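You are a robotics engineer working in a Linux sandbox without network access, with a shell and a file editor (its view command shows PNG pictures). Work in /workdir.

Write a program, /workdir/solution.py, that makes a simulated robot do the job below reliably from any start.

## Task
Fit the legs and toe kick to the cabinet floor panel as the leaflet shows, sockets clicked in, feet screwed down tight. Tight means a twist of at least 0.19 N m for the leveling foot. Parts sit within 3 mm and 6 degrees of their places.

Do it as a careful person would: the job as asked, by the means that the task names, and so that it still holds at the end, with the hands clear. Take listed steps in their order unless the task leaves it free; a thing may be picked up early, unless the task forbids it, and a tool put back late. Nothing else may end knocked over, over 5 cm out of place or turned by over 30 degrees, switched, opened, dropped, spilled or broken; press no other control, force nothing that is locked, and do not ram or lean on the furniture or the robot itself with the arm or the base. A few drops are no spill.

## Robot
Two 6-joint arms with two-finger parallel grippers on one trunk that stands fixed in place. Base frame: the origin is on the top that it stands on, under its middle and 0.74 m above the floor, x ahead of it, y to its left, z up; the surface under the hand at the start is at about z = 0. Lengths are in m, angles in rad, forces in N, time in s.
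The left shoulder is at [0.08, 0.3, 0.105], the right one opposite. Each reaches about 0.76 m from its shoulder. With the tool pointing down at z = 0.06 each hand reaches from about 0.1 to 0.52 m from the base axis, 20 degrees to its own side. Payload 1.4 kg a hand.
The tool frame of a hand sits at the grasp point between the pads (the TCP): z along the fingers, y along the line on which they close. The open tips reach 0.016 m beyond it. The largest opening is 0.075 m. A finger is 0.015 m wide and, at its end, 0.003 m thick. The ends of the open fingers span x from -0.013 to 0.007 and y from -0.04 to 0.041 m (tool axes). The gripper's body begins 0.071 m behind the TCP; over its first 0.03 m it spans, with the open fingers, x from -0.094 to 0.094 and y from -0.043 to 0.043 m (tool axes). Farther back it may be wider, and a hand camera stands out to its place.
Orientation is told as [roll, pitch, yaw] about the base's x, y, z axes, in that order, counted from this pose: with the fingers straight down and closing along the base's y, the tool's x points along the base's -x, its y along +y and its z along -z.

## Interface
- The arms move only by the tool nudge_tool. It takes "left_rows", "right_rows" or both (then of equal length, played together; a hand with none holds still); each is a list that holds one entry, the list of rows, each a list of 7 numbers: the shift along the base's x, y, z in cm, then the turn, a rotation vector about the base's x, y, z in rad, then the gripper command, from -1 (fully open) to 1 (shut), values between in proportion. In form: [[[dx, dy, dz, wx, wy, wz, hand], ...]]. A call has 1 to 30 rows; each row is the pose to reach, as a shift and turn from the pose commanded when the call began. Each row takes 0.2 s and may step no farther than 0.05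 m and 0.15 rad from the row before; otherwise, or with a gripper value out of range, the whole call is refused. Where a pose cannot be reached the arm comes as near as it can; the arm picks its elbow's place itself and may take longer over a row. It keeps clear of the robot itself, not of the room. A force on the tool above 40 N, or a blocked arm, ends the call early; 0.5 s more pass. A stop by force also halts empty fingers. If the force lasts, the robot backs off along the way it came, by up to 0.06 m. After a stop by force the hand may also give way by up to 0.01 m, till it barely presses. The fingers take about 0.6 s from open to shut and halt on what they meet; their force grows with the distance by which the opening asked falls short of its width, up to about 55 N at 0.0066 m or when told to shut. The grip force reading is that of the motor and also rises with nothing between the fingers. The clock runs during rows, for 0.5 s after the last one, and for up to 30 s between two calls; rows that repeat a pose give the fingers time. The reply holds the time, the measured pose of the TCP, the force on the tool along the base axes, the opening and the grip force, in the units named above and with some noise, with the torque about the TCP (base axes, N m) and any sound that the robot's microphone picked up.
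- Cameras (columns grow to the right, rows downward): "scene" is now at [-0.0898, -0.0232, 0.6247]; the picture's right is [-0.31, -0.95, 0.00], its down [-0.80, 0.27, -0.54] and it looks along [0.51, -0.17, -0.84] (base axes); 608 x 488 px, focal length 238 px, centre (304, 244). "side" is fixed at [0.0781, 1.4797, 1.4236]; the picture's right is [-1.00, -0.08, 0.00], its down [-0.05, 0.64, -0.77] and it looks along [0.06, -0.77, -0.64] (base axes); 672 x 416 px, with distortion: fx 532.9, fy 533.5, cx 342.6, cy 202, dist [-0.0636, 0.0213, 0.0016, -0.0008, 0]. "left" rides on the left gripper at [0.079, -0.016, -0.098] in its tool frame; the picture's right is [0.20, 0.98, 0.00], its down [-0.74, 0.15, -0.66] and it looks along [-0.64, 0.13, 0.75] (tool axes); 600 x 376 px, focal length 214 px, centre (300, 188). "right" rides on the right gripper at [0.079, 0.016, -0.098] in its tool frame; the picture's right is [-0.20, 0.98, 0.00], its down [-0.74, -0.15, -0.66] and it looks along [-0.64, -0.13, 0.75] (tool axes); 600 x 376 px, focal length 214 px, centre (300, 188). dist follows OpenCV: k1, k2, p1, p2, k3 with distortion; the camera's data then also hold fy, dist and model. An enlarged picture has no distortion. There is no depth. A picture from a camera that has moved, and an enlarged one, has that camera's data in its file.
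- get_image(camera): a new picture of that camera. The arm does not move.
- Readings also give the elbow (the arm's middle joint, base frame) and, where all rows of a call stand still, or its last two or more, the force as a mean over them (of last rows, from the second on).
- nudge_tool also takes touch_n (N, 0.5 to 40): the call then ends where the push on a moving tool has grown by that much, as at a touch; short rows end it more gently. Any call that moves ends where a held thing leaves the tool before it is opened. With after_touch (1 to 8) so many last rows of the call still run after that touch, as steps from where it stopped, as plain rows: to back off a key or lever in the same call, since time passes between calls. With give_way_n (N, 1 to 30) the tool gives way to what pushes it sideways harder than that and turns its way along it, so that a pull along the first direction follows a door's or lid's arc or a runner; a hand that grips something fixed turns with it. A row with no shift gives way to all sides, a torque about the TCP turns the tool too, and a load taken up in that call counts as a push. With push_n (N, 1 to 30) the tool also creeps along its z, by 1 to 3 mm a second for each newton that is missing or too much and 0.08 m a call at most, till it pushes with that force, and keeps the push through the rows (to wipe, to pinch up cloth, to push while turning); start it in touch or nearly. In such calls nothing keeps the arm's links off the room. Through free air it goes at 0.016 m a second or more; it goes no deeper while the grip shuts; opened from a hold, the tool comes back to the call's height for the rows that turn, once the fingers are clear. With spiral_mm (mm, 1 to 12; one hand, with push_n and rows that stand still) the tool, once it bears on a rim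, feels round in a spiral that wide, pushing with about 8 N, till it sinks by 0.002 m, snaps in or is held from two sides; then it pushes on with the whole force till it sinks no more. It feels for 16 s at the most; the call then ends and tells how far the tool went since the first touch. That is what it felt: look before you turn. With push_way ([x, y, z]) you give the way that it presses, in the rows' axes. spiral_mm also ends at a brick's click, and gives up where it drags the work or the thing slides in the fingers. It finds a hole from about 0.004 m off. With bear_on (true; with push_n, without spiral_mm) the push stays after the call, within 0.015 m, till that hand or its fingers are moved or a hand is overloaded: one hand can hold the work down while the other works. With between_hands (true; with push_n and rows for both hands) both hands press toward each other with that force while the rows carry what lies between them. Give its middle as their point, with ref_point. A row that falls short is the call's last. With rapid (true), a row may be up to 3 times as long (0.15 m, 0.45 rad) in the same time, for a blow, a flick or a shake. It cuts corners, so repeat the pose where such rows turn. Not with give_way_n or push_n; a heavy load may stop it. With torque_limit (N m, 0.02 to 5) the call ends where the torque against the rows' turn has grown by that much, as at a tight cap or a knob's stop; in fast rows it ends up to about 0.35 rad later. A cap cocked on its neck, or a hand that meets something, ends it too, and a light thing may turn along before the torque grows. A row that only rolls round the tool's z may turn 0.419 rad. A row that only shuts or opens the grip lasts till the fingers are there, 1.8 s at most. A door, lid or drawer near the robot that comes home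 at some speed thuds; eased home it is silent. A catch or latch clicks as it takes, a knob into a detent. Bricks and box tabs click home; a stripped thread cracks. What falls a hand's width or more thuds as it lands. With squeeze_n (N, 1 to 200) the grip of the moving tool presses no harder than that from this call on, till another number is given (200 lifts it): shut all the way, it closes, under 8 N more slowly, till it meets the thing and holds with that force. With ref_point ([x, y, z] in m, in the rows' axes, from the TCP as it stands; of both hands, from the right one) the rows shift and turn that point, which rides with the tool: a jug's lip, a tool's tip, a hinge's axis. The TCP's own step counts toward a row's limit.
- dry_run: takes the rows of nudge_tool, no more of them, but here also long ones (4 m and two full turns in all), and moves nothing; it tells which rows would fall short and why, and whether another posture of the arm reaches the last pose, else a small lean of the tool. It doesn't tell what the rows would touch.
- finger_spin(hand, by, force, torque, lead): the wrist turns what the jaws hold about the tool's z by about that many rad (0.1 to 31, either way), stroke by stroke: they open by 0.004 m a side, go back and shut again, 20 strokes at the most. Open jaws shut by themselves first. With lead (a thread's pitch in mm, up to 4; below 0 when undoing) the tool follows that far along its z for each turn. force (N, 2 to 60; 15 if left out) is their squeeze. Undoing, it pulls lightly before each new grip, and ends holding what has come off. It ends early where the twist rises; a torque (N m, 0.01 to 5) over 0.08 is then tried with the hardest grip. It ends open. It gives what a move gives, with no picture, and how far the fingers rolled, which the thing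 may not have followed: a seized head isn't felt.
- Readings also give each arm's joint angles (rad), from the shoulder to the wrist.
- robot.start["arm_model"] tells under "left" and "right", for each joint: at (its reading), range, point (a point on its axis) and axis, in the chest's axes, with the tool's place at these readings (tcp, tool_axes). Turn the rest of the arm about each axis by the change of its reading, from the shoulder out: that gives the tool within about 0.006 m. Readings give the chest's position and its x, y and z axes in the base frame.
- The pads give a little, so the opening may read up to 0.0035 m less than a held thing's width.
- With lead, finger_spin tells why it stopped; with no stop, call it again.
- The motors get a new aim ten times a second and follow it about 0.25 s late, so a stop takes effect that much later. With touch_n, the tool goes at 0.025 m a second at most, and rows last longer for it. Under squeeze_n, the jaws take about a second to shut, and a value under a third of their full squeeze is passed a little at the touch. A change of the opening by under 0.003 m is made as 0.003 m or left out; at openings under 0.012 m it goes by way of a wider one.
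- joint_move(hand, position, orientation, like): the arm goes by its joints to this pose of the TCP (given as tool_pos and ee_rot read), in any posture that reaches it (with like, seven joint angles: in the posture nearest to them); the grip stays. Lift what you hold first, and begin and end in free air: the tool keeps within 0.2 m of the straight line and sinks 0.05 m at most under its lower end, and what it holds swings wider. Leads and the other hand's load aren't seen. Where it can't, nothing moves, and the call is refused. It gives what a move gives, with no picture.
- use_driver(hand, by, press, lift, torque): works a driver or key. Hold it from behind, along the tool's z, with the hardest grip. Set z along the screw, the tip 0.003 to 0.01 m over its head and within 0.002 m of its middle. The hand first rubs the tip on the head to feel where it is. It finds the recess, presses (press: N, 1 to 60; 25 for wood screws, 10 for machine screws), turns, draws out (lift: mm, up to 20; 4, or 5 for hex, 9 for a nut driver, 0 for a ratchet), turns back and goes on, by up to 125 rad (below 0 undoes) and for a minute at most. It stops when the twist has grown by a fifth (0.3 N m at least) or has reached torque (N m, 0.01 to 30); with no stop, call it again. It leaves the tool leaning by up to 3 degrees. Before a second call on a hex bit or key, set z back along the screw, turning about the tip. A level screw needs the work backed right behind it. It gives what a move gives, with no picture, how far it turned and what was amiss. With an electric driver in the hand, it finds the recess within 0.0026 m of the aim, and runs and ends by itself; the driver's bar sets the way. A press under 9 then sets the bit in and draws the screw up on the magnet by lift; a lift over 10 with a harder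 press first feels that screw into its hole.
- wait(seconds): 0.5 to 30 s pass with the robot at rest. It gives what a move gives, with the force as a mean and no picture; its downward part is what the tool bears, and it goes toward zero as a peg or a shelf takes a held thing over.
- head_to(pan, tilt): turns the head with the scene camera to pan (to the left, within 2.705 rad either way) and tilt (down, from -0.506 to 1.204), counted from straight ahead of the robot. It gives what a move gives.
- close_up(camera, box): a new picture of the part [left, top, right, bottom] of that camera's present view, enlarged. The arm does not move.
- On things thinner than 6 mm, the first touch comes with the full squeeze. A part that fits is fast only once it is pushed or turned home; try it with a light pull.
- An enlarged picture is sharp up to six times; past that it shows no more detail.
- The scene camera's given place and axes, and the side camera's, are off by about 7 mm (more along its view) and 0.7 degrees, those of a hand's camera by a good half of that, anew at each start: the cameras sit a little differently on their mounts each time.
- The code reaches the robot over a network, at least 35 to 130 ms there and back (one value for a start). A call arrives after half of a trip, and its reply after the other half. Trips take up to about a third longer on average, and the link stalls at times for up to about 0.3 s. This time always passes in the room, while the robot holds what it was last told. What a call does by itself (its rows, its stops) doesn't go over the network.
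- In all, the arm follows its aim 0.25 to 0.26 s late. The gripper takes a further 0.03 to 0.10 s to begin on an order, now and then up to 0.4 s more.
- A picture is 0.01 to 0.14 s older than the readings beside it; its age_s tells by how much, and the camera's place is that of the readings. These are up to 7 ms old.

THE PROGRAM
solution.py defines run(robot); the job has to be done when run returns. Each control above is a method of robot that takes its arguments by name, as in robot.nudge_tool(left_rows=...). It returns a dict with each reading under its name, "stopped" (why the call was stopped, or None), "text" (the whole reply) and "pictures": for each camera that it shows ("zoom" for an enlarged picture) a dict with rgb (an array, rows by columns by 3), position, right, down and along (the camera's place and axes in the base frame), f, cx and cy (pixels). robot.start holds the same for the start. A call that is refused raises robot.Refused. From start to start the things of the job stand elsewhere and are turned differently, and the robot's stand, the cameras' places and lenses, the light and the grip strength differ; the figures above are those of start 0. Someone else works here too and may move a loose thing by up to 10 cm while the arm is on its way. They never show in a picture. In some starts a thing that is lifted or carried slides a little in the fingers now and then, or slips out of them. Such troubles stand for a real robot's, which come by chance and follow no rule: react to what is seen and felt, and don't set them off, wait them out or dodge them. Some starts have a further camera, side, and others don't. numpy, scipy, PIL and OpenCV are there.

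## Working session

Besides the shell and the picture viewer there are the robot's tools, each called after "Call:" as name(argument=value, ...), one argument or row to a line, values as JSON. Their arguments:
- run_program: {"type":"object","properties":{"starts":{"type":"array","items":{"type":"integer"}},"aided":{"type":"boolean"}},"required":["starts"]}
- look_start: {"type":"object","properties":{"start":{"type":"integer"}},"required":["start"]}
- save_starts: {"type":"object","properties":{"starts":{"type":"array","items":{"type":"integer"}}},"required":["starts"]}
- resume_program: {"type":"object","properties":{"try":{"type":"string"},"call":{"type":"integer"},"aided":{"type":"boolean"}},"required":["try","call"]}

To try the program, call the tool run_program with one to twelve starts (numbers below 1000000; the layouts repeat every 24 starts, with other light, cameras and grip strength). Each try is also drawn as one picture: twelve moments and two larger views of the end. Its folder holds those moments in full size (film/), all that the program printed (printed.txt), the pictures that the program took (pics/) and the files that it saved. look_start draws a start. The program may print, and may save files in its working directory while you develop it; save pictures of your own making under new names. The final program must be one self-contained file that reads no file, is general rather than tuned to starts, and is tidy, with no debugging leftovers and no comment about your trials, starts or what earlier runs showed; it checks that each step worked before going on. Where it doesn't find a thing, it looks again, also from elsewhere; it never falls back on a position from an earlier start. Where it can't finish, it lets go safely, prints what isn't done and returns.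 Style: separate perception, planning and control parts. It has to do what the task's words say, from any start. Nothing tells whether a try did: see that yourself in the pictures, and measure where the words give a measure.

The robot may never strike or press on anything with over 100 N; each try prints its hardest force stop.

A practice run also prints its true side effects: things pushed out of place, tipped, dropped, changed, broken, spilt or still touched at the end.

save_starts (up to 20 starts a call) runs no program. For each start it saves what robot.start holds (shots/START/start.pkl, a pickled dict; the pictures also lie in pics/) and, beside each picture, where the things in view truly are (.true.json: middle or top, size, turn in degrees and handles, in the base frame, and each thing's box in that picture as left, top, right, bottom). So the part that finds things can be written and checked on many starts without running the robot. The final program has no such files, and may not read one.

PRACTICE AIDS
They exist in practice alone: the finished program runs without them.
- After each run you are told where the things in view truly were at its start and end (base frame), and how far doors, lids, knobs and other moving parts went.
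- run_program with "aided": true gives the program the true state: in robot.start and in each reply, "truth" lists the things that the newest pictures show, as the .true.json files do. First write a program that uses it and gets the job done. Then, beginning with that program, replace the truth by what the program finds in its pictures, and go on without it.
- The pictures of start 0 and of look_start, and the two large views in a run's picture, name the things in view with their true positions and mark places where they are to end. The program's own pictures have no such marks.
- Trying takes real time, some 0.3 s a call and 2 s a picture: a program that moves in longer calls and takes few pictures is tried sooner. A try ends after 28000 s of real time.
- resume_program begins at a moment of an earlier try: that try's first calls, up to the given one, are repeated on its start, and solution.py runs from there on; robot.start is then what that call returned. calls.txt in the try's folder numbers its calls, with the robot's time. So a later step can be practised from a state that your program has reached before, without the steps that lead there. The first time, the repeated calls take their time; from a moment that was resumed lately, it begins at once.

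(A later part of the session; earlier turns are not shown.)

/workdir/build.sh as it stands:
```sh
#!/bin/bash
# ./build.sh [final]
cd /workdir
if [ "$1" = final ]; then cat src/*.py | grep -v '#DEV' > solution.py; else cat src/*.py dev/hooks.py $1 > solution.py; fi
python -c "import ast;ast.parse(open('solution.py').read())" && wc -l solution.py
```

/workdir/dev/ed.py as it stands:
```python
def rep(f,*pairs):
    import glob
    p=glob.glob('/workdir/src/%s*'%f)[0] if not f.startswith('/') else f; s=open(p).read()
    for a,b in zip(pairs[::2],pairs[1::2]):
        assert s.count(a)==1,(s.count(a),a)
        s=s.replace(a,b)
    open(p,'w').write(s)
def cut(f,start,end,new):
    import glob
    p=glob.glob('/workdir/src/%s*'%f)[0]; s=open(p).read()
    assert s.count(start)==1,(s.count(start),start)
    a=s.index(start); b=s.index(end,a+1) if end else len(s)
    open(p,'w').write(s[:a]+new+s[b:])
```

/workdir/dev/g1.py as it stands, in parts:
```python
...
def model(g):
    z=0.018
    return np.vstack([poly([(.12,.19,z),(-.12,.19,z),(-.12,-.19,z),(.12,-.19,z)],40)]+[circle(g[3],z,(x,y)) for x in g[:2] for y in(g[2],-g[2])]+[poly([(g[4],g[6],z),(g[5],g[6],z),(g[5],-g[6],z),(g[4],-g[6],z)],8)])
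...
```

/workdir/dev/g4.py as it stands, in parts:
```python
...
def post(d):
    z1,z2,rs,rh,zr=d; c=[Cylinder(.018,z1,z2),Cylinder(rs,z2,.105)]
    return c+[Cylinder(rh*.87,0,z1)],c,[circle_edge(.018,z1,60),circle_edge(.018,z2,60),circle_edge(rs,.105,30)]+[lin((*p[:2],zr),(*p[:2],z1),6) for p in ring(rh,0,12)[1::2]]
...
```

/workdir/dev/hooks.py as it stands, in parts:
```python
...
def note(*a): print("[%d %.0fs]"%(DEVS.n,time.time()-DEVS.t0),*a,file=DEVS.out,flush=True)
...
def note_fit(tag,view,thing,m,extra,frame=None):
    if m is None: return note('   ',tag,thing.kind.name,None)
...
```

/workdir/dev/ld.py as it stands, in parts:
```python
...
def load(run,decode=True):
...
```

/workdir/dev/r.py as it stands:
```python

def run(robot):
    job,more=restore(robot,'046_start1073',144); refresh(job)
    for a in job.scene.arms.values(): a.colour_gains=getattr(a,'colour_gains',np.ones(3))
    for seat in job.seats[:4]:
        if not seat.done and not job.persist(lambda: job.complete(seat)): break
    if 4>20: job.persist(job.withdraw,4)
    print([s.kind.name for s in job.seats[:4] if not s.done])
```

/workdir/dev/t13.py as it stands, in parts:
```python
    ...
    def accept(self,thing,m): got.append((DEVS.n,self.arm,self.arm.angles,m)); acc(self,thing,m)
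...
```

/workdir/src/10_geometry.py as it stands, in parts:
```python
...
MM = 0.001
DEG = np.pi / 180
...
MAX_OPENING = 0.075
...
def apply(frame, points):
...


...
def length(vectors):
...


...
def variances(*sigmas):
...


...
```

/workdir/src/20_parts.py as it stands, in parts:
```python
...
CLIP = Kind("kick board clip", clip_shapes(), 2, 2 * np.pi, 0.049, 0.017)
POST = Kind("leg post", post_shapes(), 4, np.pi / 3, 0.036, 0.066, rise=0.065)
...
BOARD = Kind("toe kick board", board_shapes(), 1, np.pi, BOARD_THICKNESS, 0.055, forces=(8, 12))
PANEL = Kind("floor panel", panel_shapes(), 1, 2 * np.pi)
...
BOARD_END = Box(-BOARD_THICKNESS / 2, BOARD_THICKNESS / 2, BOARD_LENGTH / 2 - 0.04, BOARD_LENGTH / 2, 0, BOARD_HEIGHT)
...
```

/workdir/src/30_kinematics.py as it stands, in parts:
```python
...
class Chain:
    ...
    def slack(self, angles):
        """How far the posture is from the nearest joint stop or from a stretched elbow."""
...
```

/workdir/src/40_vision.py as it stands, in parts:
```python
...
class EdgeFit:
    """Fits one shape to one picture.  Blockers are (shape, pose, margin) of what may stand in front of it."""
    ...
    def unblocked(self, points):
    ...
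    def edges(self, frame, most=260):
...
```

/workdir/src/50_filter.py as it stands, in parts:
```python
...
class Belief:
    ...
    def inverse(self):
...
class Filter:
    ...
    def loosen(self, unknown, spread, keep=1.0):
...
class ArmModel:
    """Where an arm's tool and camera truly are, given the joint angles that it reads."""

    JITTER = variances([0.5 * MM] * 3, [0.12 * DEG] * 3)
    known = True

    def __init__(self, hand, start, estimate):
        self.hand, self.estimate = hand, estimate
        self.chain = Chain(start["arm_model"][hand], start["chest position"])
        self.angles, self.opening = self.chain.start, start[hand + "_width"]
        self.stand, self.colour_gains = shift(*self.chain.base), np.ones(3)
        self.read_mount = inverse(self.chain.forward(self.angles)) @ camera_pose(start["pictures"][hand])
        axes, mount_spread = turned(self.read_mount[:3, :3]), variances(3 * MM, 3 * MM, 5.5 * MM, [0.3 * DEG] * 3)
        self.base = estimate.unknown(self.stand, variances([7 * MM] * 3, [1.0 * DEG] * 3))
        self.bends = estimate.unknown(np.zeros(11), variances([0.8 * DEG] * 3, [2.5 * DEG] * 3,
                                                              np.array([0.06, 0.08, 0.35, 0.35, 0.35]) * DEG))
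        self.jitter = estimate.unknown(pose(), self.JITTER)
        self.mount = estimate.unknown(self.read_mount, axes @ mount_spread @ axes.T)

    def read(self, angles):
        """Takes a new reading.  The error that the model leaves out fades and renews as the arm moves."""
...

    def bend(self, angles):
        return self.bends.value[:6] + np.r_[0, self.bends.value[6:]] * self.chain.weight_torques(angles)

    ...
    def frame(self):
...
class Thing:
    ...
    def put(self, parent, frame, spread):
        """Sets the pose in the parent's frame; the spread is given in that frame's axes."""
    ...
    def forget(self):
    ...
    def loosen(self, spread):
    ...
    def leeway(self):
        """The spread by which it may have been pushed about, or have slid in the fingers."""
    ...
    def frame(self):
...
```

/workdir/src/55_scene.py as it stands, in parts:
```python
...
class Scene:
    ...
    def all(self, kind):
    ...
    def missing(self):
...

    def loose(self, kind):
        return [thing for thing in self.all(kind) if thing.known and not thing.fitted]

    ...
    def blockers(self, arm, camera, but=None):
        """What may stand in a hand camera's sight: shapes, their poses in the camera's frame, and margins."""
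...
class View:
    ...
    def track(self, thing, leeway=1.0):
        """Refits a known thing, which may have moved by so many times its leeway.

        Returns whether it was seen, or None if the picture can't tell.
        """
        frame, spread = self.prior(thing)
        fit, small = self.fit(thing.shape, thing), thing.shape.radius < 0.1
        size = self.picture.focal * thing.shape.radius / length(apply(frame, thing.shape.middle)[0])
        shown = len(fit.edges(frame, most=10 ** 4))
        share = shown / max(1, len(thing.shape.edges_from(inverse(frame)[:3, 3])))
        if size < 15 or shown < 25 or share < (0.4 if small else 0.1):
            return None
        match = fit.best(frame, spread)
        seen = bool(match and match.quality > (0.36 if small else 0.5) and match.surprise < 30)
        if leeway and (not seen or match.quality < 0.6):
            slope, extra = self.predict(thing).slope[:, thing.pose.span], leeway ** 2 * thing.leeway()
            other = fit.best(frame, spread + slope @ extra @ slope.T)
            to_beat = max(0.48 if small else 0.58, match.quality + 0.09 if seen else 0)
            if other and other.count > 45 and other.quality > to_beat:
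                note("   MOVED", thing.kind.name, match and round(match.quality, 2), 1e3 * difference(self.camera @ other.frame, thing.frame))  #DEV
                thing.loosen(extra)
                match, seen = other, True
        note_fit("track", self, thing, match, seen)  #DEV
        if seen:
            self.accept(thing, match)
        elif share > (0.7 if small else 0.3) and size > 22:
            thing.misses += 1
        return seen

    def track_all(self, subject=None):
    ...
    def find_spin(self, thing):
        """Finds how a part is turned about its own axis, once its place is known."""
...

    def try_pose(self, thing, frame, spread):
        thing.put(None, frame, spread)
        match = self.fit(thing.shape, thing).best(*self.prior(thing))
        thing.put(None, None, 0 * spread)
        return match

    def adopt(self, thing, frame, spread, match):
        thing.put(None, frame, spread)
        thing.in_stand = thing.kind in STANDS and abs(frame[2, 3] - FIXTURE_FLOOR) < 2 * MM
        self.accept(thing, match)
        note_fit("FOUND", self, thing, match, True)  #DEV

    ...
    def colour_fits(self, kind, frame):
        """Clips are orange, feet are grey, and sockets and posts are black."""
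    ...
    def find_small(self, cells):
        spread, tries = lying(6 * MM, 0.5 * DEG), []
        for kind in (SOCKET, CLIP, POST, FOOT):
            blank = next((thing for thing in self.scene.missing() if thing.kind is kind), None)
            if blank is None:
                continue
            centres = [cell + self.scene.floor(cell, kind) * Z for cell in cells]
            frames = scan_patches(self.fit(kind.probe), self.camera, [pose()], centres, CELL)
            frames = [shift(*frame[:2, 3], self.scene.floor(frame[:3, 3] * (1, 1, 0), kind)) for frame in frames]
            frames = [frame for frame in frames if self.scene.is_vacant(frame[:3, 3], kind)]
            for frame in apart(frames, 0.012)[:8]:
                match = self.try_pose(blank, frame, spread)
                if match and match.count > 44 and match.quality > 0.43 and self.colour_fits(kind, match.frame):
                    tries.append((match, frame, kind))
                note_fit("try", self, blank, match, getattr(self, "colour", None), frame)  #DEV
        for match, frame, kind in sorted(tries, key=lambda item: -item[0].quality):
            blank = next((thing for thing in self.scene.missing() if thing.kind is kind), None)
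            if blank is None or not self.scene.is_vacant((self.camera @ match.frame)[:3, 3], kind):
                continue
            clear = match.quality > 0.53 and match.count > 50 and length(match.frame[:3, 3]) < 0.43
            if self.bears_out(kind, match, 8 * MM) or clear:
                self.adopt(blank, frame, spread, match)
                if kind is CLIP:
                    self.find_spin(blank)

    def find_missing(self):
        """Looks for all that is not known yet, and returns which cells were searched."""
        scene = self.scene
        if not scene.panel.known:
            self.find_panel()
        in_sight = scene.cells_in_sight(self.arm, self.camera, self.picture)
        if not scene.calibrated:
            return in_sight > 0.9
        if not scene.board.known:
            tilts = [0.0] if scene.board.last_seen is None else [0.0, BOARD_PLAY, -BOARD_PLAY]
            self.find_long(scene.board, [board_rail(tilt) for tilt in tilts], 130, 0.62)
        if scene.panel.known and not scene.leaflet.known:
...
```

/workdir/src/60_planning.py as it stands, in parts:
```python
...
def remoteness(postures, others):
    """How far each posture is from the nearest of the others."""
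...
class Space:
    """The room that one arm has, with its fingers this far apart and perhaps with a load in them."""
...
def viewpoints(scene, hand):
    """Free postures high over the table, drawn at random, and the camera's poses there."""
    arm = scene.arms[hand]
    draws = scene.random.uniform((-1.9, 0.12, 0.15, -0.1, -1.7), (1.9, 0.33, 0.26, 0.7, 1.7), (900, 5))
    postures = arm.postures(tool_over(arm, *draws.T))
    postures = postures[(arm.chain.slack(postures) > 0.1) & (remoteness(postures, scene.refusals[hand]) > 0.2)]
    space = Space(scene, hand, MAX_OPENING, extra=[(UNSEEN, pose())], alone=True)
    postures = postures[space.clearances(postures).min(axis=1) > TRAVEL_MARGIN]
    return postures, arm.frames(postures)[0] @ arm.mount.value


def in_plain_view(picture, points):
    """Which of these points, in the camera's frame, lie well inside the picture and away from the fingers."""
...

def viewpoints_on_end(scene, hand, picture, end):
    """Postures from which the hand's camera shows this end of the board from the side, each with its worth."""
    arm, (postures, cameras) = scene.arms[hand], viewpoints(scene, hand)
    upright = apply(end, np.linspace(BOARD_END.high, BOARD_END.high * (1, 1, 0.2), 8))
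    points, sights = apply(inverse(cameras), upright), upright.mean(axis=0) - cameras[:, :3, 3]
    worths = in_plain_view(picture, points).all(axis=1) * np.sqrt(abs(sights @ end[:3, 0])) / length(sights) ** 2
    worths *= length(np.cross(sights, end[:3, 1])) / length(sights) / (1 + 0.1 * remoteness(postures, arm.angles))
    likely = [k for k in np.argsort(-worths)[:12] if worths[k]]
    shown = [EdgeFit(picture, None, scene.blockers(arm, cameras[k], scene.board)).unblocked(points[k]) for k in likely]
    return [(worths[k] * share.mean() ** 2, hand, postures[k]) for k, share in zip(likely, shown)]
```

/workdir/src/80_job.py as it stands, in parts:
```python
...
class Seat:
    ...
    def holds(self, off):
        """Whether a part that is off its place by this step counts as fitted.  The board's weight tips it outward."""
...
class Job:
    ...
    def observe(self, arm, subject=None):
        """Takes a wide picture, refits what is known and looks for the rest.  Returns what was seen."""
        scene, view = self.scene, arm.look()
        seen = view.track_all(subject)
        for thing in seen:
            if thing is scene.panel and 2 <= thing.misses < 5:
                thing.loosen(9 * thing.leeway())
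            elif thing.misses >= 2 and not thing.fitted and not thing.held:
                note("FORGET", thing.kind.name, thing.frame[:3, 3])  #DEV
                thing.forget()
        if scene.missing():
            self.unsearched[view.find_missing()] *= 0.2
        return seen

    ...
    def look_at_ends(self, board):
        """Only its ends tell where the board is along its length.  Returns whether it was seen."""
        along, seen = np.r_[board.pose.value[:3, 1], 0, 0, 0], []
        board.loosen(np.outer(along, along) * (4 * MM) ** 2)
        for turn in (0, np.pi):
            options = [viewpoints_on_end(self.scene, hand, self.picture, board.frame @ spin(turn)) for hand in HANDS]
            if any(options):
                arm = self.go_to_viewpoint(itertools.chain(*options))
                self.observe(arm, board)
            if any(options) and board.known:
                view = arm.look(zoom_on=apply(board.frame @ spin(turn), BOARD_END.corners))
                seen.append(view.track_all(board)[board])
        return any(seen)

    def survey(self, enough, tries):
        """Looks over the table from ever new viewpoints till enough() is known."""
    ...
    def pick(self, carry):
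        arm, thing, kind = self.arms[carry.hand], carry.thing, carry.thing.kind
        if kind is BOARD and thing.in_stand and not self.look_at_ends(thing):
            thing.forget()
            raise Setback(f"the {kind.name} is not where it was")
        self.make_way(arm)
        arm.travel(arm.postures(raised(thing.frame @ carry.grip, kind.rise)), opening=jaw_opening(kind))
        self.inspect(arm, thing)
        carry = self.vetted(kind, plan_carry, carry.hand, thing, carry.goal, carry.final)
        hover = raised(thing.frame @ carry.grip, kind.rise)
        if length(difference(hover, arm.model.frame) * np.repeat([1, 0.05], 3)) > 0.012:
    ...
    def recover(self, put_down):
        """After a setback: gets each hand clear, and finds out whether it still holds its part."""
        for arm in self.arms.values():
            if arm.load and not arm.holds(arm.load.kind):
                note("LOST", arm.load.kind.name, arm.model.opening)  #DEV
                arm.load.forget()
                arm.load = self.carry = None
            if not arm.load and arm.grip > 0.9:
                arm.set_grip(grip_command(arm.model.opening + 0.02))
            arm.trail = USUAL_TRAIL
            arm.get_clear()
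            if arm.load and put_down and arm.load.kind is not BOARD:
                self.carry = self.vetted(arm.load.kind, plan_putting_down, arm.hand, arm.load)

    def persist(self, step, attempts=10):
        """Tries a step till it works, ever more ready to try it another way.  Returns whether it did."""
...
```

```bash
cd /workdir/runs; grep -H "MOVED floor" 046_*/out.txt 049_*/out.txt 050_*/out.txt | grep -v start120 | cut -c1-140; cd ..; cat dev/ed.py dev/mkr.sh show.sh; sed -n 1,168p src/20_parts.py | grep -n "Kind(\|^class\|^[A-Z_, ]* = " | cut -c1-170
```

```text
046_start1040/out.txt:[325 743s]    MOVED floor panel 0.92 [-0.72 -1.03 -0.33 -1.75  0.58  0.09]
046_start1040/out.txt:[417 900s]    MOVED floor panel 0.79 [ 0.83 -1.14 -0.17 -1.71  0.76 -7.11]
046_start1073/out.txt:[99 278s]    MOVED floor panel 0.68 [ 2.4   0.9   0.68 -2.6  -0.66  1.93]
046_start1091/out.txt:[844 2243s]    MOVED floor panel 0.82 [-1.85  0.9  -0.04 -0.22  0.53  4.72]
049_start100/out.txt:[176 427s]    MOVED floor panel 0.75 [-1.92  1.   -0.03  0.7   1.38 -3.39]
049_start102/out.txt:[32 60s]    MOVED floor panel 0.31 [-6.13 10.7  -0.61  4.09  3.17 27.33]
049_start102/out.txt:[34 64s]    MOVED floor panel 0.85 [  8.75 -10.45   0.8   -3.55  -5.07 -24.49]
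049_start107/out.txt:[251 627s]    MOVED floor panel 0.84 [-1.74  0.44 -0.25 -0.1   1.2  -2.91]
049_start110/out.txt:[205 541s]    MOVED floor panel 0.67 [ 2.76  1.91  0.19 -0.65 -0.14  3.85]
049_start111/out.txt:[195 496s]    MOVED floor panel 0.86 [ 1.45 -0.18  0.05  0.08 -2.16  1.1 ]
050_start112/out.txt:[9 19s]    MOVED floor panel 0.83 [  9.85 -17.04   6.83 -21.36  -6.24 -25.56]
050_start112/out.txt:[15 33s]    MOVED floor panel 0.83 [-5.38  4.16 -1.2  -3.81  6.92  9.23]
050_start112/out.txt:[23 51s]    MOVED floor panel 0.84 [-3.58  7.39 -1.15 14.36  7.32  4.4 ]
050_start114/out.txt:[202 482s]    MOVED floor panel 0.79 [ 2.62  1.75 -0.43  1.96  0.02  5.07]
050_start121/out.txt:[199 513s]    MOVED floor panel 0.77 [ 3.59  1.66  0.54 -0.57 -1.38  3.11]
050_start122/out.txt:[35 110s]    MOVED floor panel 0.53 [-2.85  4.28 -4.91  9.66  3.94 -4.67]
050_start122/out.txt:[165 370s]    MOVED floor panel 0.43 [ 2.91  0.22  0.21 -0.39 -0.16  4.68]
050_start122/out.txt:[629 1235s]    MOVED floor panel 0.55 [12.65 -2.26 -2.08 -0.38 13.35  5.59]
def rep(f,*pairs):
    import glob
    p=glob.glob('/workdir/src/%s*'%f)[0] if not f.startswith('/') else f; s=open(p).read()
    for a,b in zip(pairs[::2],pairs[1::2]):
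        assert s.count(a)==1,(s.count(a),a)
        s=s.replace(a,b)
    open(p,'w').write(s)
def cut(f,start,end,new):
    import glob
    p=glob.glob('/workdir/src/%s*'%f)[0]; s=open(p).read()
    assert s.count(start)==1,(s.count(start),start)
    a=s.index(start); b=s.index(end,a+1) if end else len(s)
    open(p,'w').write(s[:a]+new+s[b:])
#!/bin/bash
# mkr.sh RUN CALL NSEATS
cat > /workdir/dev/r.py <<F

def run(robot):
    job,more=restore(robot,'$1',$2); refresh(job)
    for a in job.scene.arms.values(): a.colour_gains=getattr(a,'colour_gains',np.ones(3))
    for seat in job.seats[:${3:-99}]:
        if not seat.done and not job.persist(lambda: job.complete(seat)): break
    if ${3:-99}>20: job.persist(job.withdraw,4)
    print([s.kind.name for s in job.seats[:${3:-99}] if not s.done])
F
cd /workdir; ./build.sh dev/r.py
#!/bin/bash
grep -vE "${2:-track}" runs/$1/out.txt | sed "s/'name': //; s/'size': \[[^]]*\], //; s/move left/L/; s/move right/R/; s/'foot_top_z'/z/; s/the force on the tool changed by as m.*asked//;s/  */ /g" | cut -c1-${3:-260}
7:PANEL_TOP = 0.018
8:HOLES = [(0.055, 0.135), (0.055, -0.135), (-0.075, 0.135), (-0.075, -0.135)]  # kick side first
9:SOCKET_SPIGOT, SOCKET_FLANGE_TOP, SOCKET_HEIGHT = 0.010, 0.014, 0.038
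10:BARREL = SOCKET_HEIGHT - SOCKET_FLANGE_TOP
11:FLANGE_TOP = PANEL_TOP + SOCKET_FLANGE_TOP - SOCKET_SPIGOT  # of a fitted socket, over the table
12:CLIP_SLOT, CLIP_FLOOR, CLIP_HEIGHT = 0.0438, 0.003, 0.030
13:POST_SPIGOT, POST_SHOULDER, POST_HEIGHT = 0.025, 0.082, 0.106
14:FOOT_HUB, FOOT_HEIGHT = 0.028, 0.040
15:THREAD_LENGTH, THREAD_PITCH = 0.009, 0.003
16:BOARD_LENGTH, BOARD_THICKNESS, BOARD_HEIGHT = 0.380, 0.012, 0.076
17:FIXTURE_FLOOR = 0.004
18:BOARD_PLAY = 15 * DEG  # how far the board can tip in its stands
19:SHEET_RISE = np.array([0.149, 0.0, 0.262])
20:FINGER_TIP = 0.019
21:PAD = np.array([-0.003, 0.0, 0.006])
89:class Kind:
103:SOCKET = Kind("leg socket", socket_shapes(), 4, np.pi / 3, 0.040, 0.032, forces=(28, 33, 37))
104:CLIP = Kind("kick board clip", clip_shapes(), 2, 2 * np.pi, 0.049, 0.017)
105:POST = Kind("leg post", post_shapes(), 4, np.pi / 3, 0.036, 0.066, rise=0.065)
106:FOOT = Kind("leveling foot", foot_shapes(), 4, 10 * DEG, 0.054, 0.034, rise=0.038, forces=(7, 12))
107:BOARD = Kind("toe kick board", board_shapes(), 1, np.pi, BOARD_THICKNESS, 0.055, forces=(8, 12))
108:PANEL = Kind("floor panel", panel_shapes(), 1, 2 * np.pi)
109:LEAFLET = Kind("leaflet", leaflet_shapes(), 1, 2 * np.pi)
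110:KINDS = (PANEL, BOARD, LEAFLET, SOCKET, CLIP, POST, FOOT)
112:STANDS = {POST: Shape([Cylinder(0.044, -FIXTURE_FLOOR, 0.016)]),
114:MAST = Shape([Cylinder(0.055, 0, 0.1), Cylinder(0.04, 0.1, 0.6)])
115:ARM_BASE = Shape([Cylinder(0.055, -0.1, 0.15), Box(-0.044, 0.044, -0.107, 0.107, -0.1, 0.03)])
116:TABLE = Shape([Box(-1, 1, -1, 1, -0.1, 0)])
117:SURROUNDINGS = Shape([Box(-1, 1, -1, -0.74, 0, 1), Box(-1, 1, 0.74, 1, 0, 1), Box(-1, -0.2, -1, 1, 0, 1)])
118:UNSEEN = Shape([Box(-1, 1, -1, 1, -1, 0.12)])
120:BOARD_END = Box(-BOARD_THICKNESS / 2, BOARD_THICKNESS / 2, BOARD_LENGTH / 2 - 0.04, BOARD_LENGTH / 2, 0, BOARD_HEIGHT)
122:FINGER_TINT = np.array([1.1, 1.0, 0.88])  # their grey in the workshop's warm light
123:FINGER_SECTIONS = [(FINGER_TIP, -0.004, 0.003), (-0.008, -0.029, 0.007), (-0.033, -0.05, 0.017),
125:FINGER_OUTLINE = np.array([(-28.6, 0.7, -9.4), (-5.7, -0.1, 15.1), (5.0, 1.9, 18.8), (5.1, 7.6, -12.3),
167:FINGERS = {side: finger_shape(side) for side in (-1, 1)}
168:PALM = Shape([Box(-0.094, 0.007, -0.05, 0.05, -0.11, -0.062)])
```

```bash
cd /workdir/runs; python3 - <<'E'
import glob,re,numpy as np,collections
for f in sorted(glob.glob('049_*/out.txt')+glob.glob('050_*/out.txt')):
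    L=open(f).read().split('\n')
    for i,l in enumerate(L):
        if 'FITTED toe' in l:
            j=i-1; views=collections.defaultdict(list)
            while j>0 and 'pushed' not in L[j] and i-j<80:
                m=re.match(r'\[(\d+) .*track (\w+ \w+).* q (\S+) n (\d+) s (\S+) .*(True|False)',L[j])
                if m: views[int(m[1])].append({'floor panel':'P','toe kick':'B','leg post':'p','kick board':'c','leg socket':'s','leveling foot':'f'}[m[2]]+('+' if m[6]=='True' else '-'))
                j-=1
            print(f[4:12],l.split('board')[1][:24],' | '.join(''.join(v[::-1]) for k,v in sorted(views.items())[-4:]))
E
```

```text
start100  [ 0.36  1.03 -2.35 -0.3 p+B+p+ | p+B+ | p+B+f+ | p+B+
start101  [-0.49  0.14 -1.96 -1.8 P+p+p+B+ | p+B+ | p+B+ | B+
start102  [ 0.04 -0.35 -2.12 -0.5 p+B+ | B+ | p+f+B+f+ | p+B+
start103  [ 0.03  0.81 -2.21 -0.5 p+f+B+f+ | B+ | p+c+B+ | p+B+
start104  [ 1.31 -1.29 -2.6  -0.2 p+B+ | p+B+ | P+p+s+p+B+p+s+ | p+B+
start105  [ 0.32 -0.06 -2.19  1.4 p+f+B+f+ | B+ | p+B+ | p+B+
start106  [ 0.3  -0.87 -2.52  0.8 B+ | B+ | B+f+f+f+ | B+
start107  [-0.   -1.02 -1.98 -0.9 p+f+B+ | p+B+ | B+ | B+
start108  [-0.04  1.47 -1.8  -1.4 p+B+ | p+B+ | p+B+ | p+B+
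start108  [ 0.39 -2.03 -2.44  0.2 p+B+f+ | p+B+ | B+ | B+
start108  [-0.61  1.86 -1.74 -0.1 p+f+B+ | p+B+ | P+p+p+B+p+s+ | p+B+
start108  [ 0.08 -1.1  -2.28 -1.3 p+B+ | p+B+ | p+B+ | B+
start109  [-1.18  1.62 -1.85 -1.1 P+p+B+p+s+ | p+B+ | p+B+f+f+ | p+B+
start109  [-0.42  0.33 -2.09 -1.4 p+B+p+ | p+B+ | p+B+f+f+ | p+B+
start110  [ 0.13 -0.65 -1.68  1.2 p+B+f+f+ | p+B+ | p+B+ | B+
start111  [ 0.29 -1.6  -2.56 -0.1 p+B+ | p+B+ | P+p+B+p+s+ | p+B+
start111  [ 0.36 -0.23 -2.33 -0.1 p+B+p+s+ | p+B+ | P+p+B+p+s+ | p+B+
start112  [ 0.38 -3.01 -2.85 -1.6 p+B+f+ | p+B+ | P+p+p+B+ | p+B+
start112  [-0.22  0.   -2.73 -0.3 p+B+ | p+B+ | p+B+ | p+B+
start113  [ 0.06 -0.61 -1.79 -0.0 p+B+p+c+ | p+B+ | B+ | B+
start114  [ 0.49 -0.33 -2.72 -1.0 p+B+ | p+B+ | p+B+ | p+B+
start115  [ 0.4   1.01 -2.12 -0.2 p+B+p+c+ | p+B+ | p+f+B+f+ | B+
start116  [ 0.01 -0.45 -2.66 -1.3 B+f+f+f+f+ | B+ | p+B+p+ | p+B+
start117  [ 1.17  1.16 -2.26  1.5 p+B+f+ | p+B+ | B+ | B+
start118  [ 0.8  -1.37 -3.02 -0.1 p+B+ | p+B+ | p+B+ | p+B+
start119  [ 0.57  0.92 -2.26 -0.5 p+B+f+ | p+B+ | p+B+ | p+B+
start120  [-0.46  2.62 -3.45 18.1 p+B+ | B+ | p-B+f+f+ | p-B+
start120  [ 2.24 -1.85 -4.57 -4.6 p+B+ | B+ | p-f+B+f+ | p-B+
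start120  [  2.63  -0.2   -5.37 - B+ | B+ | p-f+B+ | p-B+
start121  [ 0.42  1.31 -1.9  -2.2 P+p+p+p+B+s+ | p+B+ | p+B+p+c+ | p+B+
start122  [-0.25 -1.48 -1.81 -0.6 p+B+f+ | p+B+ | P+p+p+s+B+p+s+ | p+B+
start123  [ 0.22 -4.78 -2.49 -0.4 B+ | B+ | p+B+ | p+B+
start123  [ 0.59 -0.34 -2.8  -0.6 P+p+s+p+B+ | p+B+ | p+B+p+c+ | p+B+
```

```bash
cd /workdir/runs; ls 050_start123 | grep -v "^ck_"; cat 050_start123/printed.txt | tail -5
```

```text
calls.txt
film
film.png
log.pkl
out.txt
pics
printed.txt
solution.py
Setback: the leg socket is not where it was
Setback: the toe kick board doesn't sit in its place
All parts are fitted and the feet are tight.
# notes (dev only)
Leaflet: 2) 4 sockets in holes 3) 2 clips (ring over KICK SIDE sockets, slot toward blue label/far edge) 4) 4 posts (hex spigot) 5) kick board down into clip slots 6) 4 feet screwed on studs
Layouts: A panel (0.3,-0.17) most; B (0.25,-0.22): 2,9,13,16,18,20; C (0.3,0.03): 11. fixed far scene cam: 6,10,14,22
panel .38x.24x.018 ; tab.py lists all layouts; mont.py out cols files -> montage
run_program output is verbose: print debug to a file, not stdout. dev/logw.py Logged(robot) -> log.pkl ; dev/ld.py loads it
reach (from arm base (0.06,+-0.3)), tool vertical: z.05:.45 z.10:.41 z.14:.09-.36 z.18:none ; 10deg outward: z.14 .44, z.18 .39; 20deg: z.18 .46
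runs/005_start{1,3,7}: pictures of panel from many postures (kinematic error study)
panel frame (x toward kick side): holes x=-0.075,+0.055 y=+-0.135 r=.0173 ; blue label x .099-.119 y +-.1
kin error model that fits to .4mm/.1deg: base pose 6 (sd 8mm,1deg) + joint offsets (wrist ~2.5deg, others .7deg) + cam mount (4mm,.4deg) + small sag (dev/g3.py)
TCP is 0.044 off the roll joint axis (tool +x); body x in [-.094,0], camera on +x side. Plan: joint EKF (arm calib + part poses) w/ edge fitting, hand cams only; analytic IK + grasp search + regrasp for handover
```

```bash
cd /workdir/runs; python3 - <<'E'
import glob,re,numpy as np,collections
for f in sorted(glob.glob('049_*/out.txt')+glob.glob('050_*/out.txt')):
    views=collections.defaultdict(list)
    for l in open(f):
        m=re.match(r'\[(\d+) .*track (\w+ \w+).* q (\S+) n (\d+) s (\S+) d \S+ \[ *(\S+) +(\S+) +(\S+)\] (True|False)',l)
        if m:
            k={'floor panel':'P','toe kick':'B','leg post':'p','kick board':'c','leg socket':'s','leveling foot':'f'}.get(m[2],'L'); z=float(m[8])
            fitted=k=='P' or (k=='s' and 3<z<14) or (k=='c' and 18<z<26) or (k=='p' and 17<z<27) or (k=='f' and 98<z<116)
            if fitted: views[int(m[1])].append(k+('+' if m[9]=='True' else '-'))
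    bad=[(k,''.join(v)) for k,v in views.items() if not any('+' in x for x in v)]
    print(f[4:12],len(views),bad[:12])
E
```

```text
start100 143 []
start101 151 []
start102 152 []
start103 142 []
start104 145 []
start105 160 [(26, 'P-')]
start106 148 []
start107 166 []
start108 189 []
start109 173 []
start110 168 []
start111 155 []
start112 142 []
start113 151 []
start114 151 []
start115 149 []
start116 173 []
start117 163 [(222, 'P-')]
start118 158 []
start119 161 []
start120 183 [(469, 'p-'), (470, 'p-'), (504, 'p-'), (505, 'p-'), (542, 'p-'), (543, 'p-'), (557, 'p-'), (562, 'p-'), (563, 'p-'), (568, 'p-'), (569, 'p-'), (572, 'p-')]
start121 166 []
start122 156 [(526, 'P-p-s-'), (532, 'P-'), (535, 'P-p-c-'), (537, 'P-p-s-p-c-c-p-'), (544, 'p-'), (558, 'P-p-c-'), (586, 'P-p-c-'), (594, 'P-p-c-s-'), (596, 'p-'), (597, 'p-'), (608, 'P-s-p-c-'), (610, 'P-')]
start123 171 []
```

```bash
cd /workdir; cp -r src src_bak_6; cd dev; cat > e1.py <<'E'
from ed import *
rep('50',
'''    JITTER = variances([0.5 * MM] * 3, [0.12 * DEG] * 3)
''','''    BASE = variances([7 * MM] * 3, [1.0 * DEG] * 3)
    BENDS = variances([0.8 * DEG] * 3, [2.5 * DEG] * 3, np.array([0.06, 0.08, 0.35, 0.35, 0.35]) * DEG)
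    JITTER = variances([0.5 * MM] * 3, [0.12 * DEG] * 3)
''',
'''        self.base = estimate.unknown(self.stand, variances([7 * MM] * 3, [1.0 * DEG] * 3))
        self.bends = estimate.unknown(np.zeros(11), variances([0.8 * DEG] * 3, [2.5 * DEG] * 3,
                                                              np.array([0.06, 0.08, 0.35, 0.35, 0.35]) * DEG))
''','''        self.base = estimate.unknown(self.stand, self.BASE)
        self.bends = estimate.unknown(np.zeros(11), self.BENDS)
''',
'''    def bend(self, angles):
''','''    def doubt(self, share):
        """Gives up this share of what was learnt about the arm, and trusts its present posture far less."""
        for unknown, spread in ((self.base, self.BASE), (self.bends, self.BENDS), (self.jitter, 200 * self.JITTER)):
            self.estimate.loosen(unknown, min(1, share) ** 2 * spread)

    def bend(self, angles):
''')
rep('55',
'''                thing.loosen(extra)
                match, seen = other, True
''','''                thing.loosen(extra)
                if thing.kind is PANEL:  # either it has moved, or the arm is not where it was reckoned to be
                    self.arm.doubt((length(other.frame[:3, 3] - frame[:3, 3]) / 0.014) ** 2)
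                match, seen = other, True
''',
'''    def try_pose(self, thing, frame, spread):
        thing.put(None, frame, spread)
''','''    def try_pose(self, thing, frame, spread, parent=None):
        thing.put(parent, frame, spread)
''',
'''    def adopt(self, thing, frame, spread, match):
        thing.put(None, frame, spread)
''','''    def adopt(self, thing, frame, spread, match, parent=None):
        thing.put(parent, frame, spread)
''',
'''        self.accept(thing, match)
        note_fit("FOUND", self, thing, match, True)  #DEV
''','''        self.accept(thing, match)
        note_fit("FOUND", self, thing, match, True)  #DEV
        if thing.kind is CLIP:
            self.find_spin(thing)
''',
'''                self.adopt(blank, frame, spread, match)
                if kind is CLIP:
                    self.find_spin(blank)
''','''                self.adopt(blank, frame, spread, match)

    def find_in_seat(self, kind, place):
        """A part that was dropped may have fallen into this place on the panel."""
        thing, panel = self.scene.blank(kind), self.scene.panel
        if thing is None or thing.last_seen is None or not panel.known:
            return
        lengthwise = (10 if kind is BOARD else 1.5) * MM
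        spread = variances(1.5 * MM, lengthwise, 4 * MM, 1.5 * DEG, 3 * DEG, 0.5 * DEG)
        match = self.try_pose(thing, place, spread, panel)
        note_fit("seat", self, thing, match, None)  #DEV
        if match and match.count > 50 and match.quality > 0.58 and length(match.frame[:3, 3]) < 0.43:
            if kind is BOARD or self.colour_fits(kind, match.frame):
                self.adopt(thing, place, spread, match, panel)
''',
'''            blank = next((thing for thing in self.scene.missing() if thing.kind is kind), None)
            if blank is None:
''','''            blank = self.scene.blank(kind)
            if blank is None:
''',
'''            blank = next((thing for thing in self.scene.missing() if thing.kind is kind), None)
            if blank is None or''','''            blank = self.scene.blank(kind)
            if blank is None or''',
'''    def loose(self, kind):
''','''    def blank(self, kind):
        return next((thing for thing in self.missing() if thing.kind is kind), None)

    def loose(self, kind):
''')
rep('60',
'''    postures = postures[(arm.chain.slack(postures) > 0.1) & (remoteness(postures, scene.refusals[hand]) > 0.2)]
    space = Space(scene, hand, MAX_OPENING, extra''','''    postures = postures[(arm.chain.slack(postures) > 0.1) & (postures[:, 1] > -0.6)]
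    postures = postures[remoteness(postures, scene.refusals[hand]) > 0.2]
    space = Space(scene, hand, MAX_OPENING, extra''',
'''    """Free postures high over the table, drawn at random, and the camera's poses there."""''',
'''    """Free postures high over the table, not leaning far back, drawn at random; and the camera's poses there."""''')
cut('60','def viewpoints_on_end(',None,'''def viewpoints_on_end(scene, hand, picture, end):
    """Postures from which the hand's camera shows this end of the board from the side, each with its worth.

    A fitted post in the same picture adds to it, since it ties the picture to the panel.
    """
    def worth(k):
        shown = EdgeFit(picture, None, scene.blockers(arm, cameras[k], scene.board)).unblocked(points[k])
        legs = [len(EdgeFit(picture, POST.probe, scene.blockers(arm, cameras[k], post))
                    .edges(inverse(cameras[k]) @ post.frame, most=90)) for post in posts]
        return worths[k] * shown.mean() ** 2 * (25 + max(legs, default=0))

    arm, (postures, cameras) = scene.arms[hand], viewpoints(scene, hand)
    upright = apply(end, np.linspace(BOARD_END.high, BOARD_END.high * (1, 1, 0.2), 8))
    posts = [post for post in scene.all(POST) if post.fitted and length(post.frame[:3, 3] - upright[-1]) < 0.12]
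    points, sights = apply(inverse(cameras), upright), upright.mean(axis=0) - cameras[:, :3, 3]
    worths = in_plain_view(picture, points).all(axis=1) * np.sqrt(abs(sights @ end[:3, 0])) / length(sights) ** 2
    worths *= length(np.cross(sights, end[:3, 1])) / length(sights) / (1 + 0.1 * remoteness(postures, arm.angles))
    return [(worth(k), hand, postures[k]) for k in np.argsort(-worths)[:20] if worths[k]]
''')
rep('80',
'''                thing.loosen(9 * thing.leeway())
''','''                thing.loosen(9 * thing.leeway())
                arm.model.doubt(0.3)
''',
'''        if scene.missing():
            self.unsearched''','''        seat = next((seat for seat in self.seats if seat.part is None), None)
        if seat and not self.carry:
            view.find_in_seat(seat.kind, seat.on_panel)
        if scene.missing():
            self.unsearched''',
'''                self.observe(arm, board)
''','''                legs = [shown for thing, shown in self.observe(arm, board).items() if thing.kind is POST]
                if False in legs and True not in legs:
                    arm.model.doubt(0.5)
                    self.observe(arm, board)
''',
'''        if kind is BOARD and thing.in_stand and not self.look_at_ends(thing):''','''        if kind is BOARD and not self.look_at_ends(thing):''',
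'''        """After a setback: gets each hand clear, and finds out whether it still holds its part."""
        for arm in self.arms.values():
            if arm.load and not arm.holds(arm.load.kind):
                note("LOST", arm.load.kind.name, arm.model.opening)  #DEV
                arm.load.forget()
''','''        """After a setback: gets each hand clear, and looks for a part that it no longer holds."""
        dropped = []
        for arm in self.arms.values():
            if arm.load and not arm.holds(arm.load.kind):
                note("LOST", arm.load.kind.name, arm.model.opening)  #DEV
                dropped.append(arm.load)
                arm.load.forget()
''',
'''plan_putting_down, arm.hand, arm.load)
''','''plan_putting_down, arm.hand, arm.load)
        self.survey(lambda: all(self.scene.blank(thing.kind) is None for thing in dropped), 6)
''')
E
python3 e1.py; grep -n "LOST\|checkpoint\|SETBACK" ../runs/050_start122/out.txt | tail -22 | cut -c1-120; cat ../src/75_joints.py
```

```text
909:[431 816s] checkpoint 431 []
1005:[475 918s] SETBACK the toe kick board doesn't sit in its place 
1006:[475 918s] checkpoint 475 []
1036:[492 966s] SETBACK stopped in row 14 (right hand): the held thing left the tool; the commanded pose is now the meas
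1037:[492 966s] LOST toe kick board 0.0
1039:[493 968s] checkpoint 493 []
1209:[524 1029s] SETBACK the toe kick board can't be found 
1210:[524 1029s] checkpoint 524 []
1316:[548 1073s] SETBACK the toe kick board is not where it was 
1317:[548 1073s] checkpoint 548 []
1477:[581 1139s] SETBACK the toe kick board can't be found 
1478:[581 1139s] checkpoint 581 []
1531:[590 1160s] SETBACK no hand can do this with the toe kick board 
1532:[590 1160s] checkpoint 590 []
1570:[600 1177s] SETBACK the toe kick board is not where it was 
1571:[600 1177s] checkpoint 600 []
1645:[616 1209s] SETBACK the toe kick board is not where it was 
1646:[616 1209s] checkpoint 616 []
1812:[647 1274s] SETBACK the toe kick board can't be found 
1813:[647 1274s] checkpoint 647 []
1971:[679 1341s] SETBACK the toe kick board can't be found 
1972:[679 1341s] checkpoint 679 []


# ======================================================================================
# Control: making the joints
# ======================================================================================

JOLT = variances(0.3 * MM, 0.3 * MM, 0, 0, 0, 0.1 * DEG)


class Joint:
    """Puts the part that an arm holds over a seat into it."""

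    BEATS = np.arange(24)
    SWELL = np.r_[np.linspace(0.2, 1, 20), 0.8, 0.4, 0, 0]
    CIRCLING = np.c_[np.cos(1.05 * BEATS), np.sin(1.05 * BEATS), 0 * BEATS]
    STIR = 2.6 * SWELL[:, None] * CIRCLING
    WAG = 2.5 * DEG * np.outer(SWELL * np.sin(0.65 * BEATS), Z)
    ROCK = 2.5 * DEG * SWELL[::-1, None] * CIRCLING

    def __init__(self, arm, seat, turn, look):
        self.arm, self.part, self.seat, self.turn, self.look = arm, arm.load, seat, turn, look

    @property
    def home(self):
        return self.arm.scene.panel.frame @ self.seat.on_panel @ self.turn

    @property
    def height(self):
        return self.part.frame[2, 3] - self.home[2, 3]

    @property
    def offset(self):
        return (self.part.frame[:3, 3] - self.home[:3, 3]) * (1, 1, 0)

    @property
    def sunk(self):
        note("   at", 1e3 * difference(self.part.frame, raised(self.home, self.seat.depth)))  #DEV
        return self.seat.depth - self.height

    def tool(self, height, offset=np.zeros(3), turn=np.zeros(3)):
        """The tool's poses with the part so high over its place, and shifted and turned."""
        steps = np.broadcast_arrays(offset + np.multiply.outer(height, Z), turn)
        return nudged(self.home, np.concatenate(steps, axis=-1)) @ inverse(self.part.pose.value)

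    def rehearse(self):
        """Makes the downward stroke just short of the rim till the arm hits its mark, and looks from there."""
        for _ in range(3):
            miss = self.arm.descend(self.tool(self.seat.depth + 6 * MM))
            if length(miss[:2]) < 1.1 * MM and abs(miss[2]) < 1.5 * MM:
                break
        self.look()

    def stir(self, offset, force):
        self.arm.send(self.arm.pushing(self.tool(self.height - 1 * MM, offset, self.WAG), force, self.STIR))
        self.arm.scene.panel.loosen(4 * JOLT)

    def enter(self, aside):
        """Sets the part on the opening and, unless it sinks in at once, stirs it about there under a light push."""
        arm = self.arm
        arm.descend(self.tool(self.seat.depth - self.seat.lead_in, aside), self.seat.lead_in + 0.02, free=False)
        arm.scene.panel.loosen(JOLT)
        if self.sunk < 4.8 * MM:
            heights = self.height - np.array([0, 1, 2, 2]) * MM
            arm.send(arm.pushing(self.tool(heights, self.offset), np.array([3, 5, 5, 5])))
        if self.sunk < 3.8 * MM:
            self.stir(aside, 5.0)
        return self.sunk > 2.4 * MM

    def line_up(self):
        """The clips leave the board free along its length: it is eased up and down till it is right there too."""
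        for _ in range(4):
            if abs(self.offset @ self.home[:3, 1]) > 0.8 * MM and self.height < 6 * MM:
                self.arm.descend(self.tool(3 * MM), 0.010)
                self.arm.lower(self.tool(0.0))
                note("   lined up", 1e3 * self.offset)  #DEV

    def press(self, force):
        arm = self.arm
        arm.heard = ""
        with contextlib.suppress(Stopped):
            arm.lower(self.tool(0.0))
            arm.send(arm.pushing(self.tool(np.zeros(8)), force * np.array([2, 4, 6, 7, 8, 8, 8, 8]) / 8))
            note("   true", true_near(self.part.kind, self.home[:3, 3]))  #DEV
            if "snap" in arm.heard:  # it may have clicked in askew, so it is rocked flat
                arm.send(arm.pushing(self.tool(0.0, turn=self.ROCK), 0.8 * force))
            note("   true", true_near(self.part.kind, self.home[:3, 3]))  #DEV
            arm.send(arm.pushing(self.tool(np.zeros(3)), force * np.array([3, 2, 1]) / 4))
        arm.send(arm.postures(self.tool(np.zeros(2), self.offset)))
        note("   pushed", force, 1e3 * difference(self.part.frame, self.home), arm.heard)  #DEV

    def push_home(self):
        """Pushes the part ever harder, as long as it is in its opening.  Returns whether it went home."""
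        for force in self.part.kind.forces:
            self.press(force)
            if "snap" in self.arm.heard if self.seat.clicks else self.height < 3.5 * MM:
                return True
            self.look()
            if length(self.offset * self.seat.guided) > 3 * MM or self.sunk < 2 * MM:
                break
            if self.height < 1.3 * MM and lean(self.part.frame) < 3 * DEG:
                return True
            self.stir(np.zeros(3), 6.0)
        return False

    def make(self):
        for attempt in range(5):
            self.rehearse()
            if self.enter(attempt * 0.35 * MM * (spin(2.4 * attempt) @ np.r_[X, 0])[:3]) and self.push_home():
                return self.line_up() if self.part.kind is BOARD else None
            self.arm.rise(self.sunk + 0.012)
            if self.arm.adrift:
                self.arm.anchor()
            self.look()
        raise DeadEnd(f"the {self.part.kind.name} doesn't go in")


class Thread:
    """Screws a foot down its stud stroke by stroke, in short steps near the end, till the wrist feels it tight."""

    TIGHT = 0.28
    GAP = 0.072

    def __init__(self, arm, foot, strokes):
        self.arm, self.foot, self.grip, self.sweep = arm, foot, strokes.grip, strokes.sweep
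        self.running, self.strained = [0.12], 0.0

    @property
    def height(self):
        return self.foot.pose.value[2, 3] - (FLANGE_TOP + POST_SHOULDER)

    def tools(self, angles):
        """The tool's poses so far into a stroke."""
        upright = pose(self.arm.scene.panel.frame[:3, :3], self.foot.frame[:3, 3])
        return upright @ spin(-angles) @ self.grip

    def turn(self, start, end):
        """Turns the gripped foot on, and returns by how much the twist exceeds that of a running thread."""
        angles = np.linspace(start, end, 1 + int(np.ceil((end - start) / 0.13)))[1:]
        self.arm.send(self.arm.pushing(raised(self.tools(angles), -angles * THREAD_PITCH / (2 * np.pi)), 2.0))
        excess = self.arm.twist - np.median(self.running)
        if excess < 0.1:
            self.running.append(self.arm.twist)
        self.strained = self.strained + end - start if excess > 0.7 * self.TIGHT else 0.0
        note("   turned", round(end, 2), "h %.1f" % (1e3 * self.height), self.arm.twist, round(excess, 2), self.arm.heard)  #DEV
        return excess

    def stroke(self):
        """Returns the angle that the foot was turned by, and whether it is tight."""
        far = self.height - self.sweep * THREAD_PITCH / (2 * np.pi) > 1.5 * MM
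        angle, step = 0.0, self.sweep if far else 0.2
        while angle < self.sweep - 1e-6:
            start, angle = angle, min(self.sweep, angle + step)
            needed = self.TIGHT if self.strained else 1.3 * self.TIGHT  # one reading alone may be noise
            excess = self.turn(start, angle)
            if excess > needed or self.strained > 0.5:
                return angle, True
            step = float(np.clip(self.TIGHT + 0.03 - excess, 0.06, 0.2))
        return angle, False

    def tighten(self):
        arm = self.arm
        for _ in range(int(45 / self.sweep)):
            arm.set_grip(1.0)
            if not arm.holds(FOOT):
                raise Setback("the fingers missed the foot")
            angle, tight = self.stroke()
            arm.send(arm.postures(self.tools(np.array([angle] * 2))), grip_command(self.GAP))
            self.foot.pose.value = raised(self.foot.pose.value, -angle * THREAD_PITCH / (2 * np.pi))
            self.foot.loosen(variances(0.2 * MM, 0.2 * MM, 0.7 * MM, 0, 0, 0))
            arm.scene.panel.loosen(JOLT)
            arm.send(arm.spaced(arm.postures(self.tools(np.linspace(angle, 0, 9))), 0.035))
            arm.look().track_all()
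            note("   foot", tight, 1e3 * self.height)  #DEV
            if tight and self.height < 3 * MM:
                return
            if tight:
                raise Setback("the foot jams before it is down")
        raise Setback("the foot doesn't get tight")
```

```bash
cd /workdir/dev; python3 - <<'E'
from ed import *
rep('80','''                legs = [shown for thing, shown in self.observe(arm, board).items() if thing.kind is POST]
                if False in legs and True not in legs:
''','''                marks = [shown for thing, shown in self.observe(arm, board).items() if thing.kind in (PANEL, POST)]
                if False in marks and True not in marks:
''')
E
./mkr.sh 050_start122 493; awk 'length>120 && !/#DEV/' ../src/*.py
```

```text
2555 solution.py
```

Call:
resume_program(
  try="runs/050_start122",
  call=493,
)

```text
start 122: the program ran to its end; ended at 1503 s after 469 calls; force stops 0; side effects: none; picture: runs/051_start122/film.png
truly, at the start (base frame, m): leg post middle [0.16, -0.475, 0.057], turned -90.0 degrees; leg post middle [0.23, -0.475, 0.057], turned -90.0 degrees; leg post middle [0.3, -0.475, 0.057], turned -90.0 degrees; leg post middle [0.37, -0.475, 0.057], turned -90.0 degrees; kick board clip middle [0.434, 0.118, 0.015], turned -74.0 degrees; kick board clip middle [0.231, 0.242, 0.015], turned -77.0 degrees; toe kick board middle [0.315, 0.03, 0.042], turned 0.0 degrees; leg socket middle [0.113, 0.096, 0.019], turned -97.0 degrees; leveling foot middle [0.045, -0.485, 0.02], turned -121.0 degrees; leg socket middle [0.022, 0.151, 0.019], turned -116.0 degrees; leveling foot middle [0.152, -0.672, 0.02], turned -84.0 degrees; leg socket middle [0.225, 0.104, 0.019], turned -74.0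 degrees; leveling foot middle [0.363, -0.554, 0.02], turned -78.0 degrees; leg socket middle [0.134, 0.194, 0.019], turned -41.0 degrees; leveling foot middle [0.195, -0.59, 0.02], turned -73.0 degrees; cabinet base leaflet middle [0.557, -0.327, 0.133], turned -92.0 degrees
truly, at the end (base frame, m): leg post middle [0.175, -0.355, 0.075], turned -95.0 degrees; leg post middle [0.175, -0.085, 0.075], turned 26.0 degrees; leg post middle [0.305, -0.355, 0.075], turned -87.0 degrees; leg post middle [0.305, -0.085, 0.075], turned -28.0 degrees; kick board clip middle [0.32, -0.085, 0.038], turned -90.0 degrees; kick board clip middle [0.32, -0.355, 0.038], turned -90.0 degrees; toe kick board middle [0.35, -0.22, 0.062], turned 90.0 degrees; leg socket middle [0.305, -0.355, 0.027], turned -150.0 degrees; leveling foot middle [0.175, -0.085, 0.124], turned -21.0 degrees; leg socket middle [0.175, -0.355, 0.027], turned 148.0 degrees; leveling foot middle [0.175, -0.355, 0.124], turned 2.0 degrees; leg socket middle [0.305, -0.085, 0.027], turned -92.0 degrees; leveling foot middle [0.306, -0.085, 0.124], turned 74.0 degrees; leg socket middle [0.175, -0.085, 0.027], turned -31.0 degrees; leveling foot middle [0.305, -0.355, 0.124], turned -88.0 degrees; cabinet floor panel middle [0.25, -0.22, 0.009], turned -90.0 degrees
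[]
```

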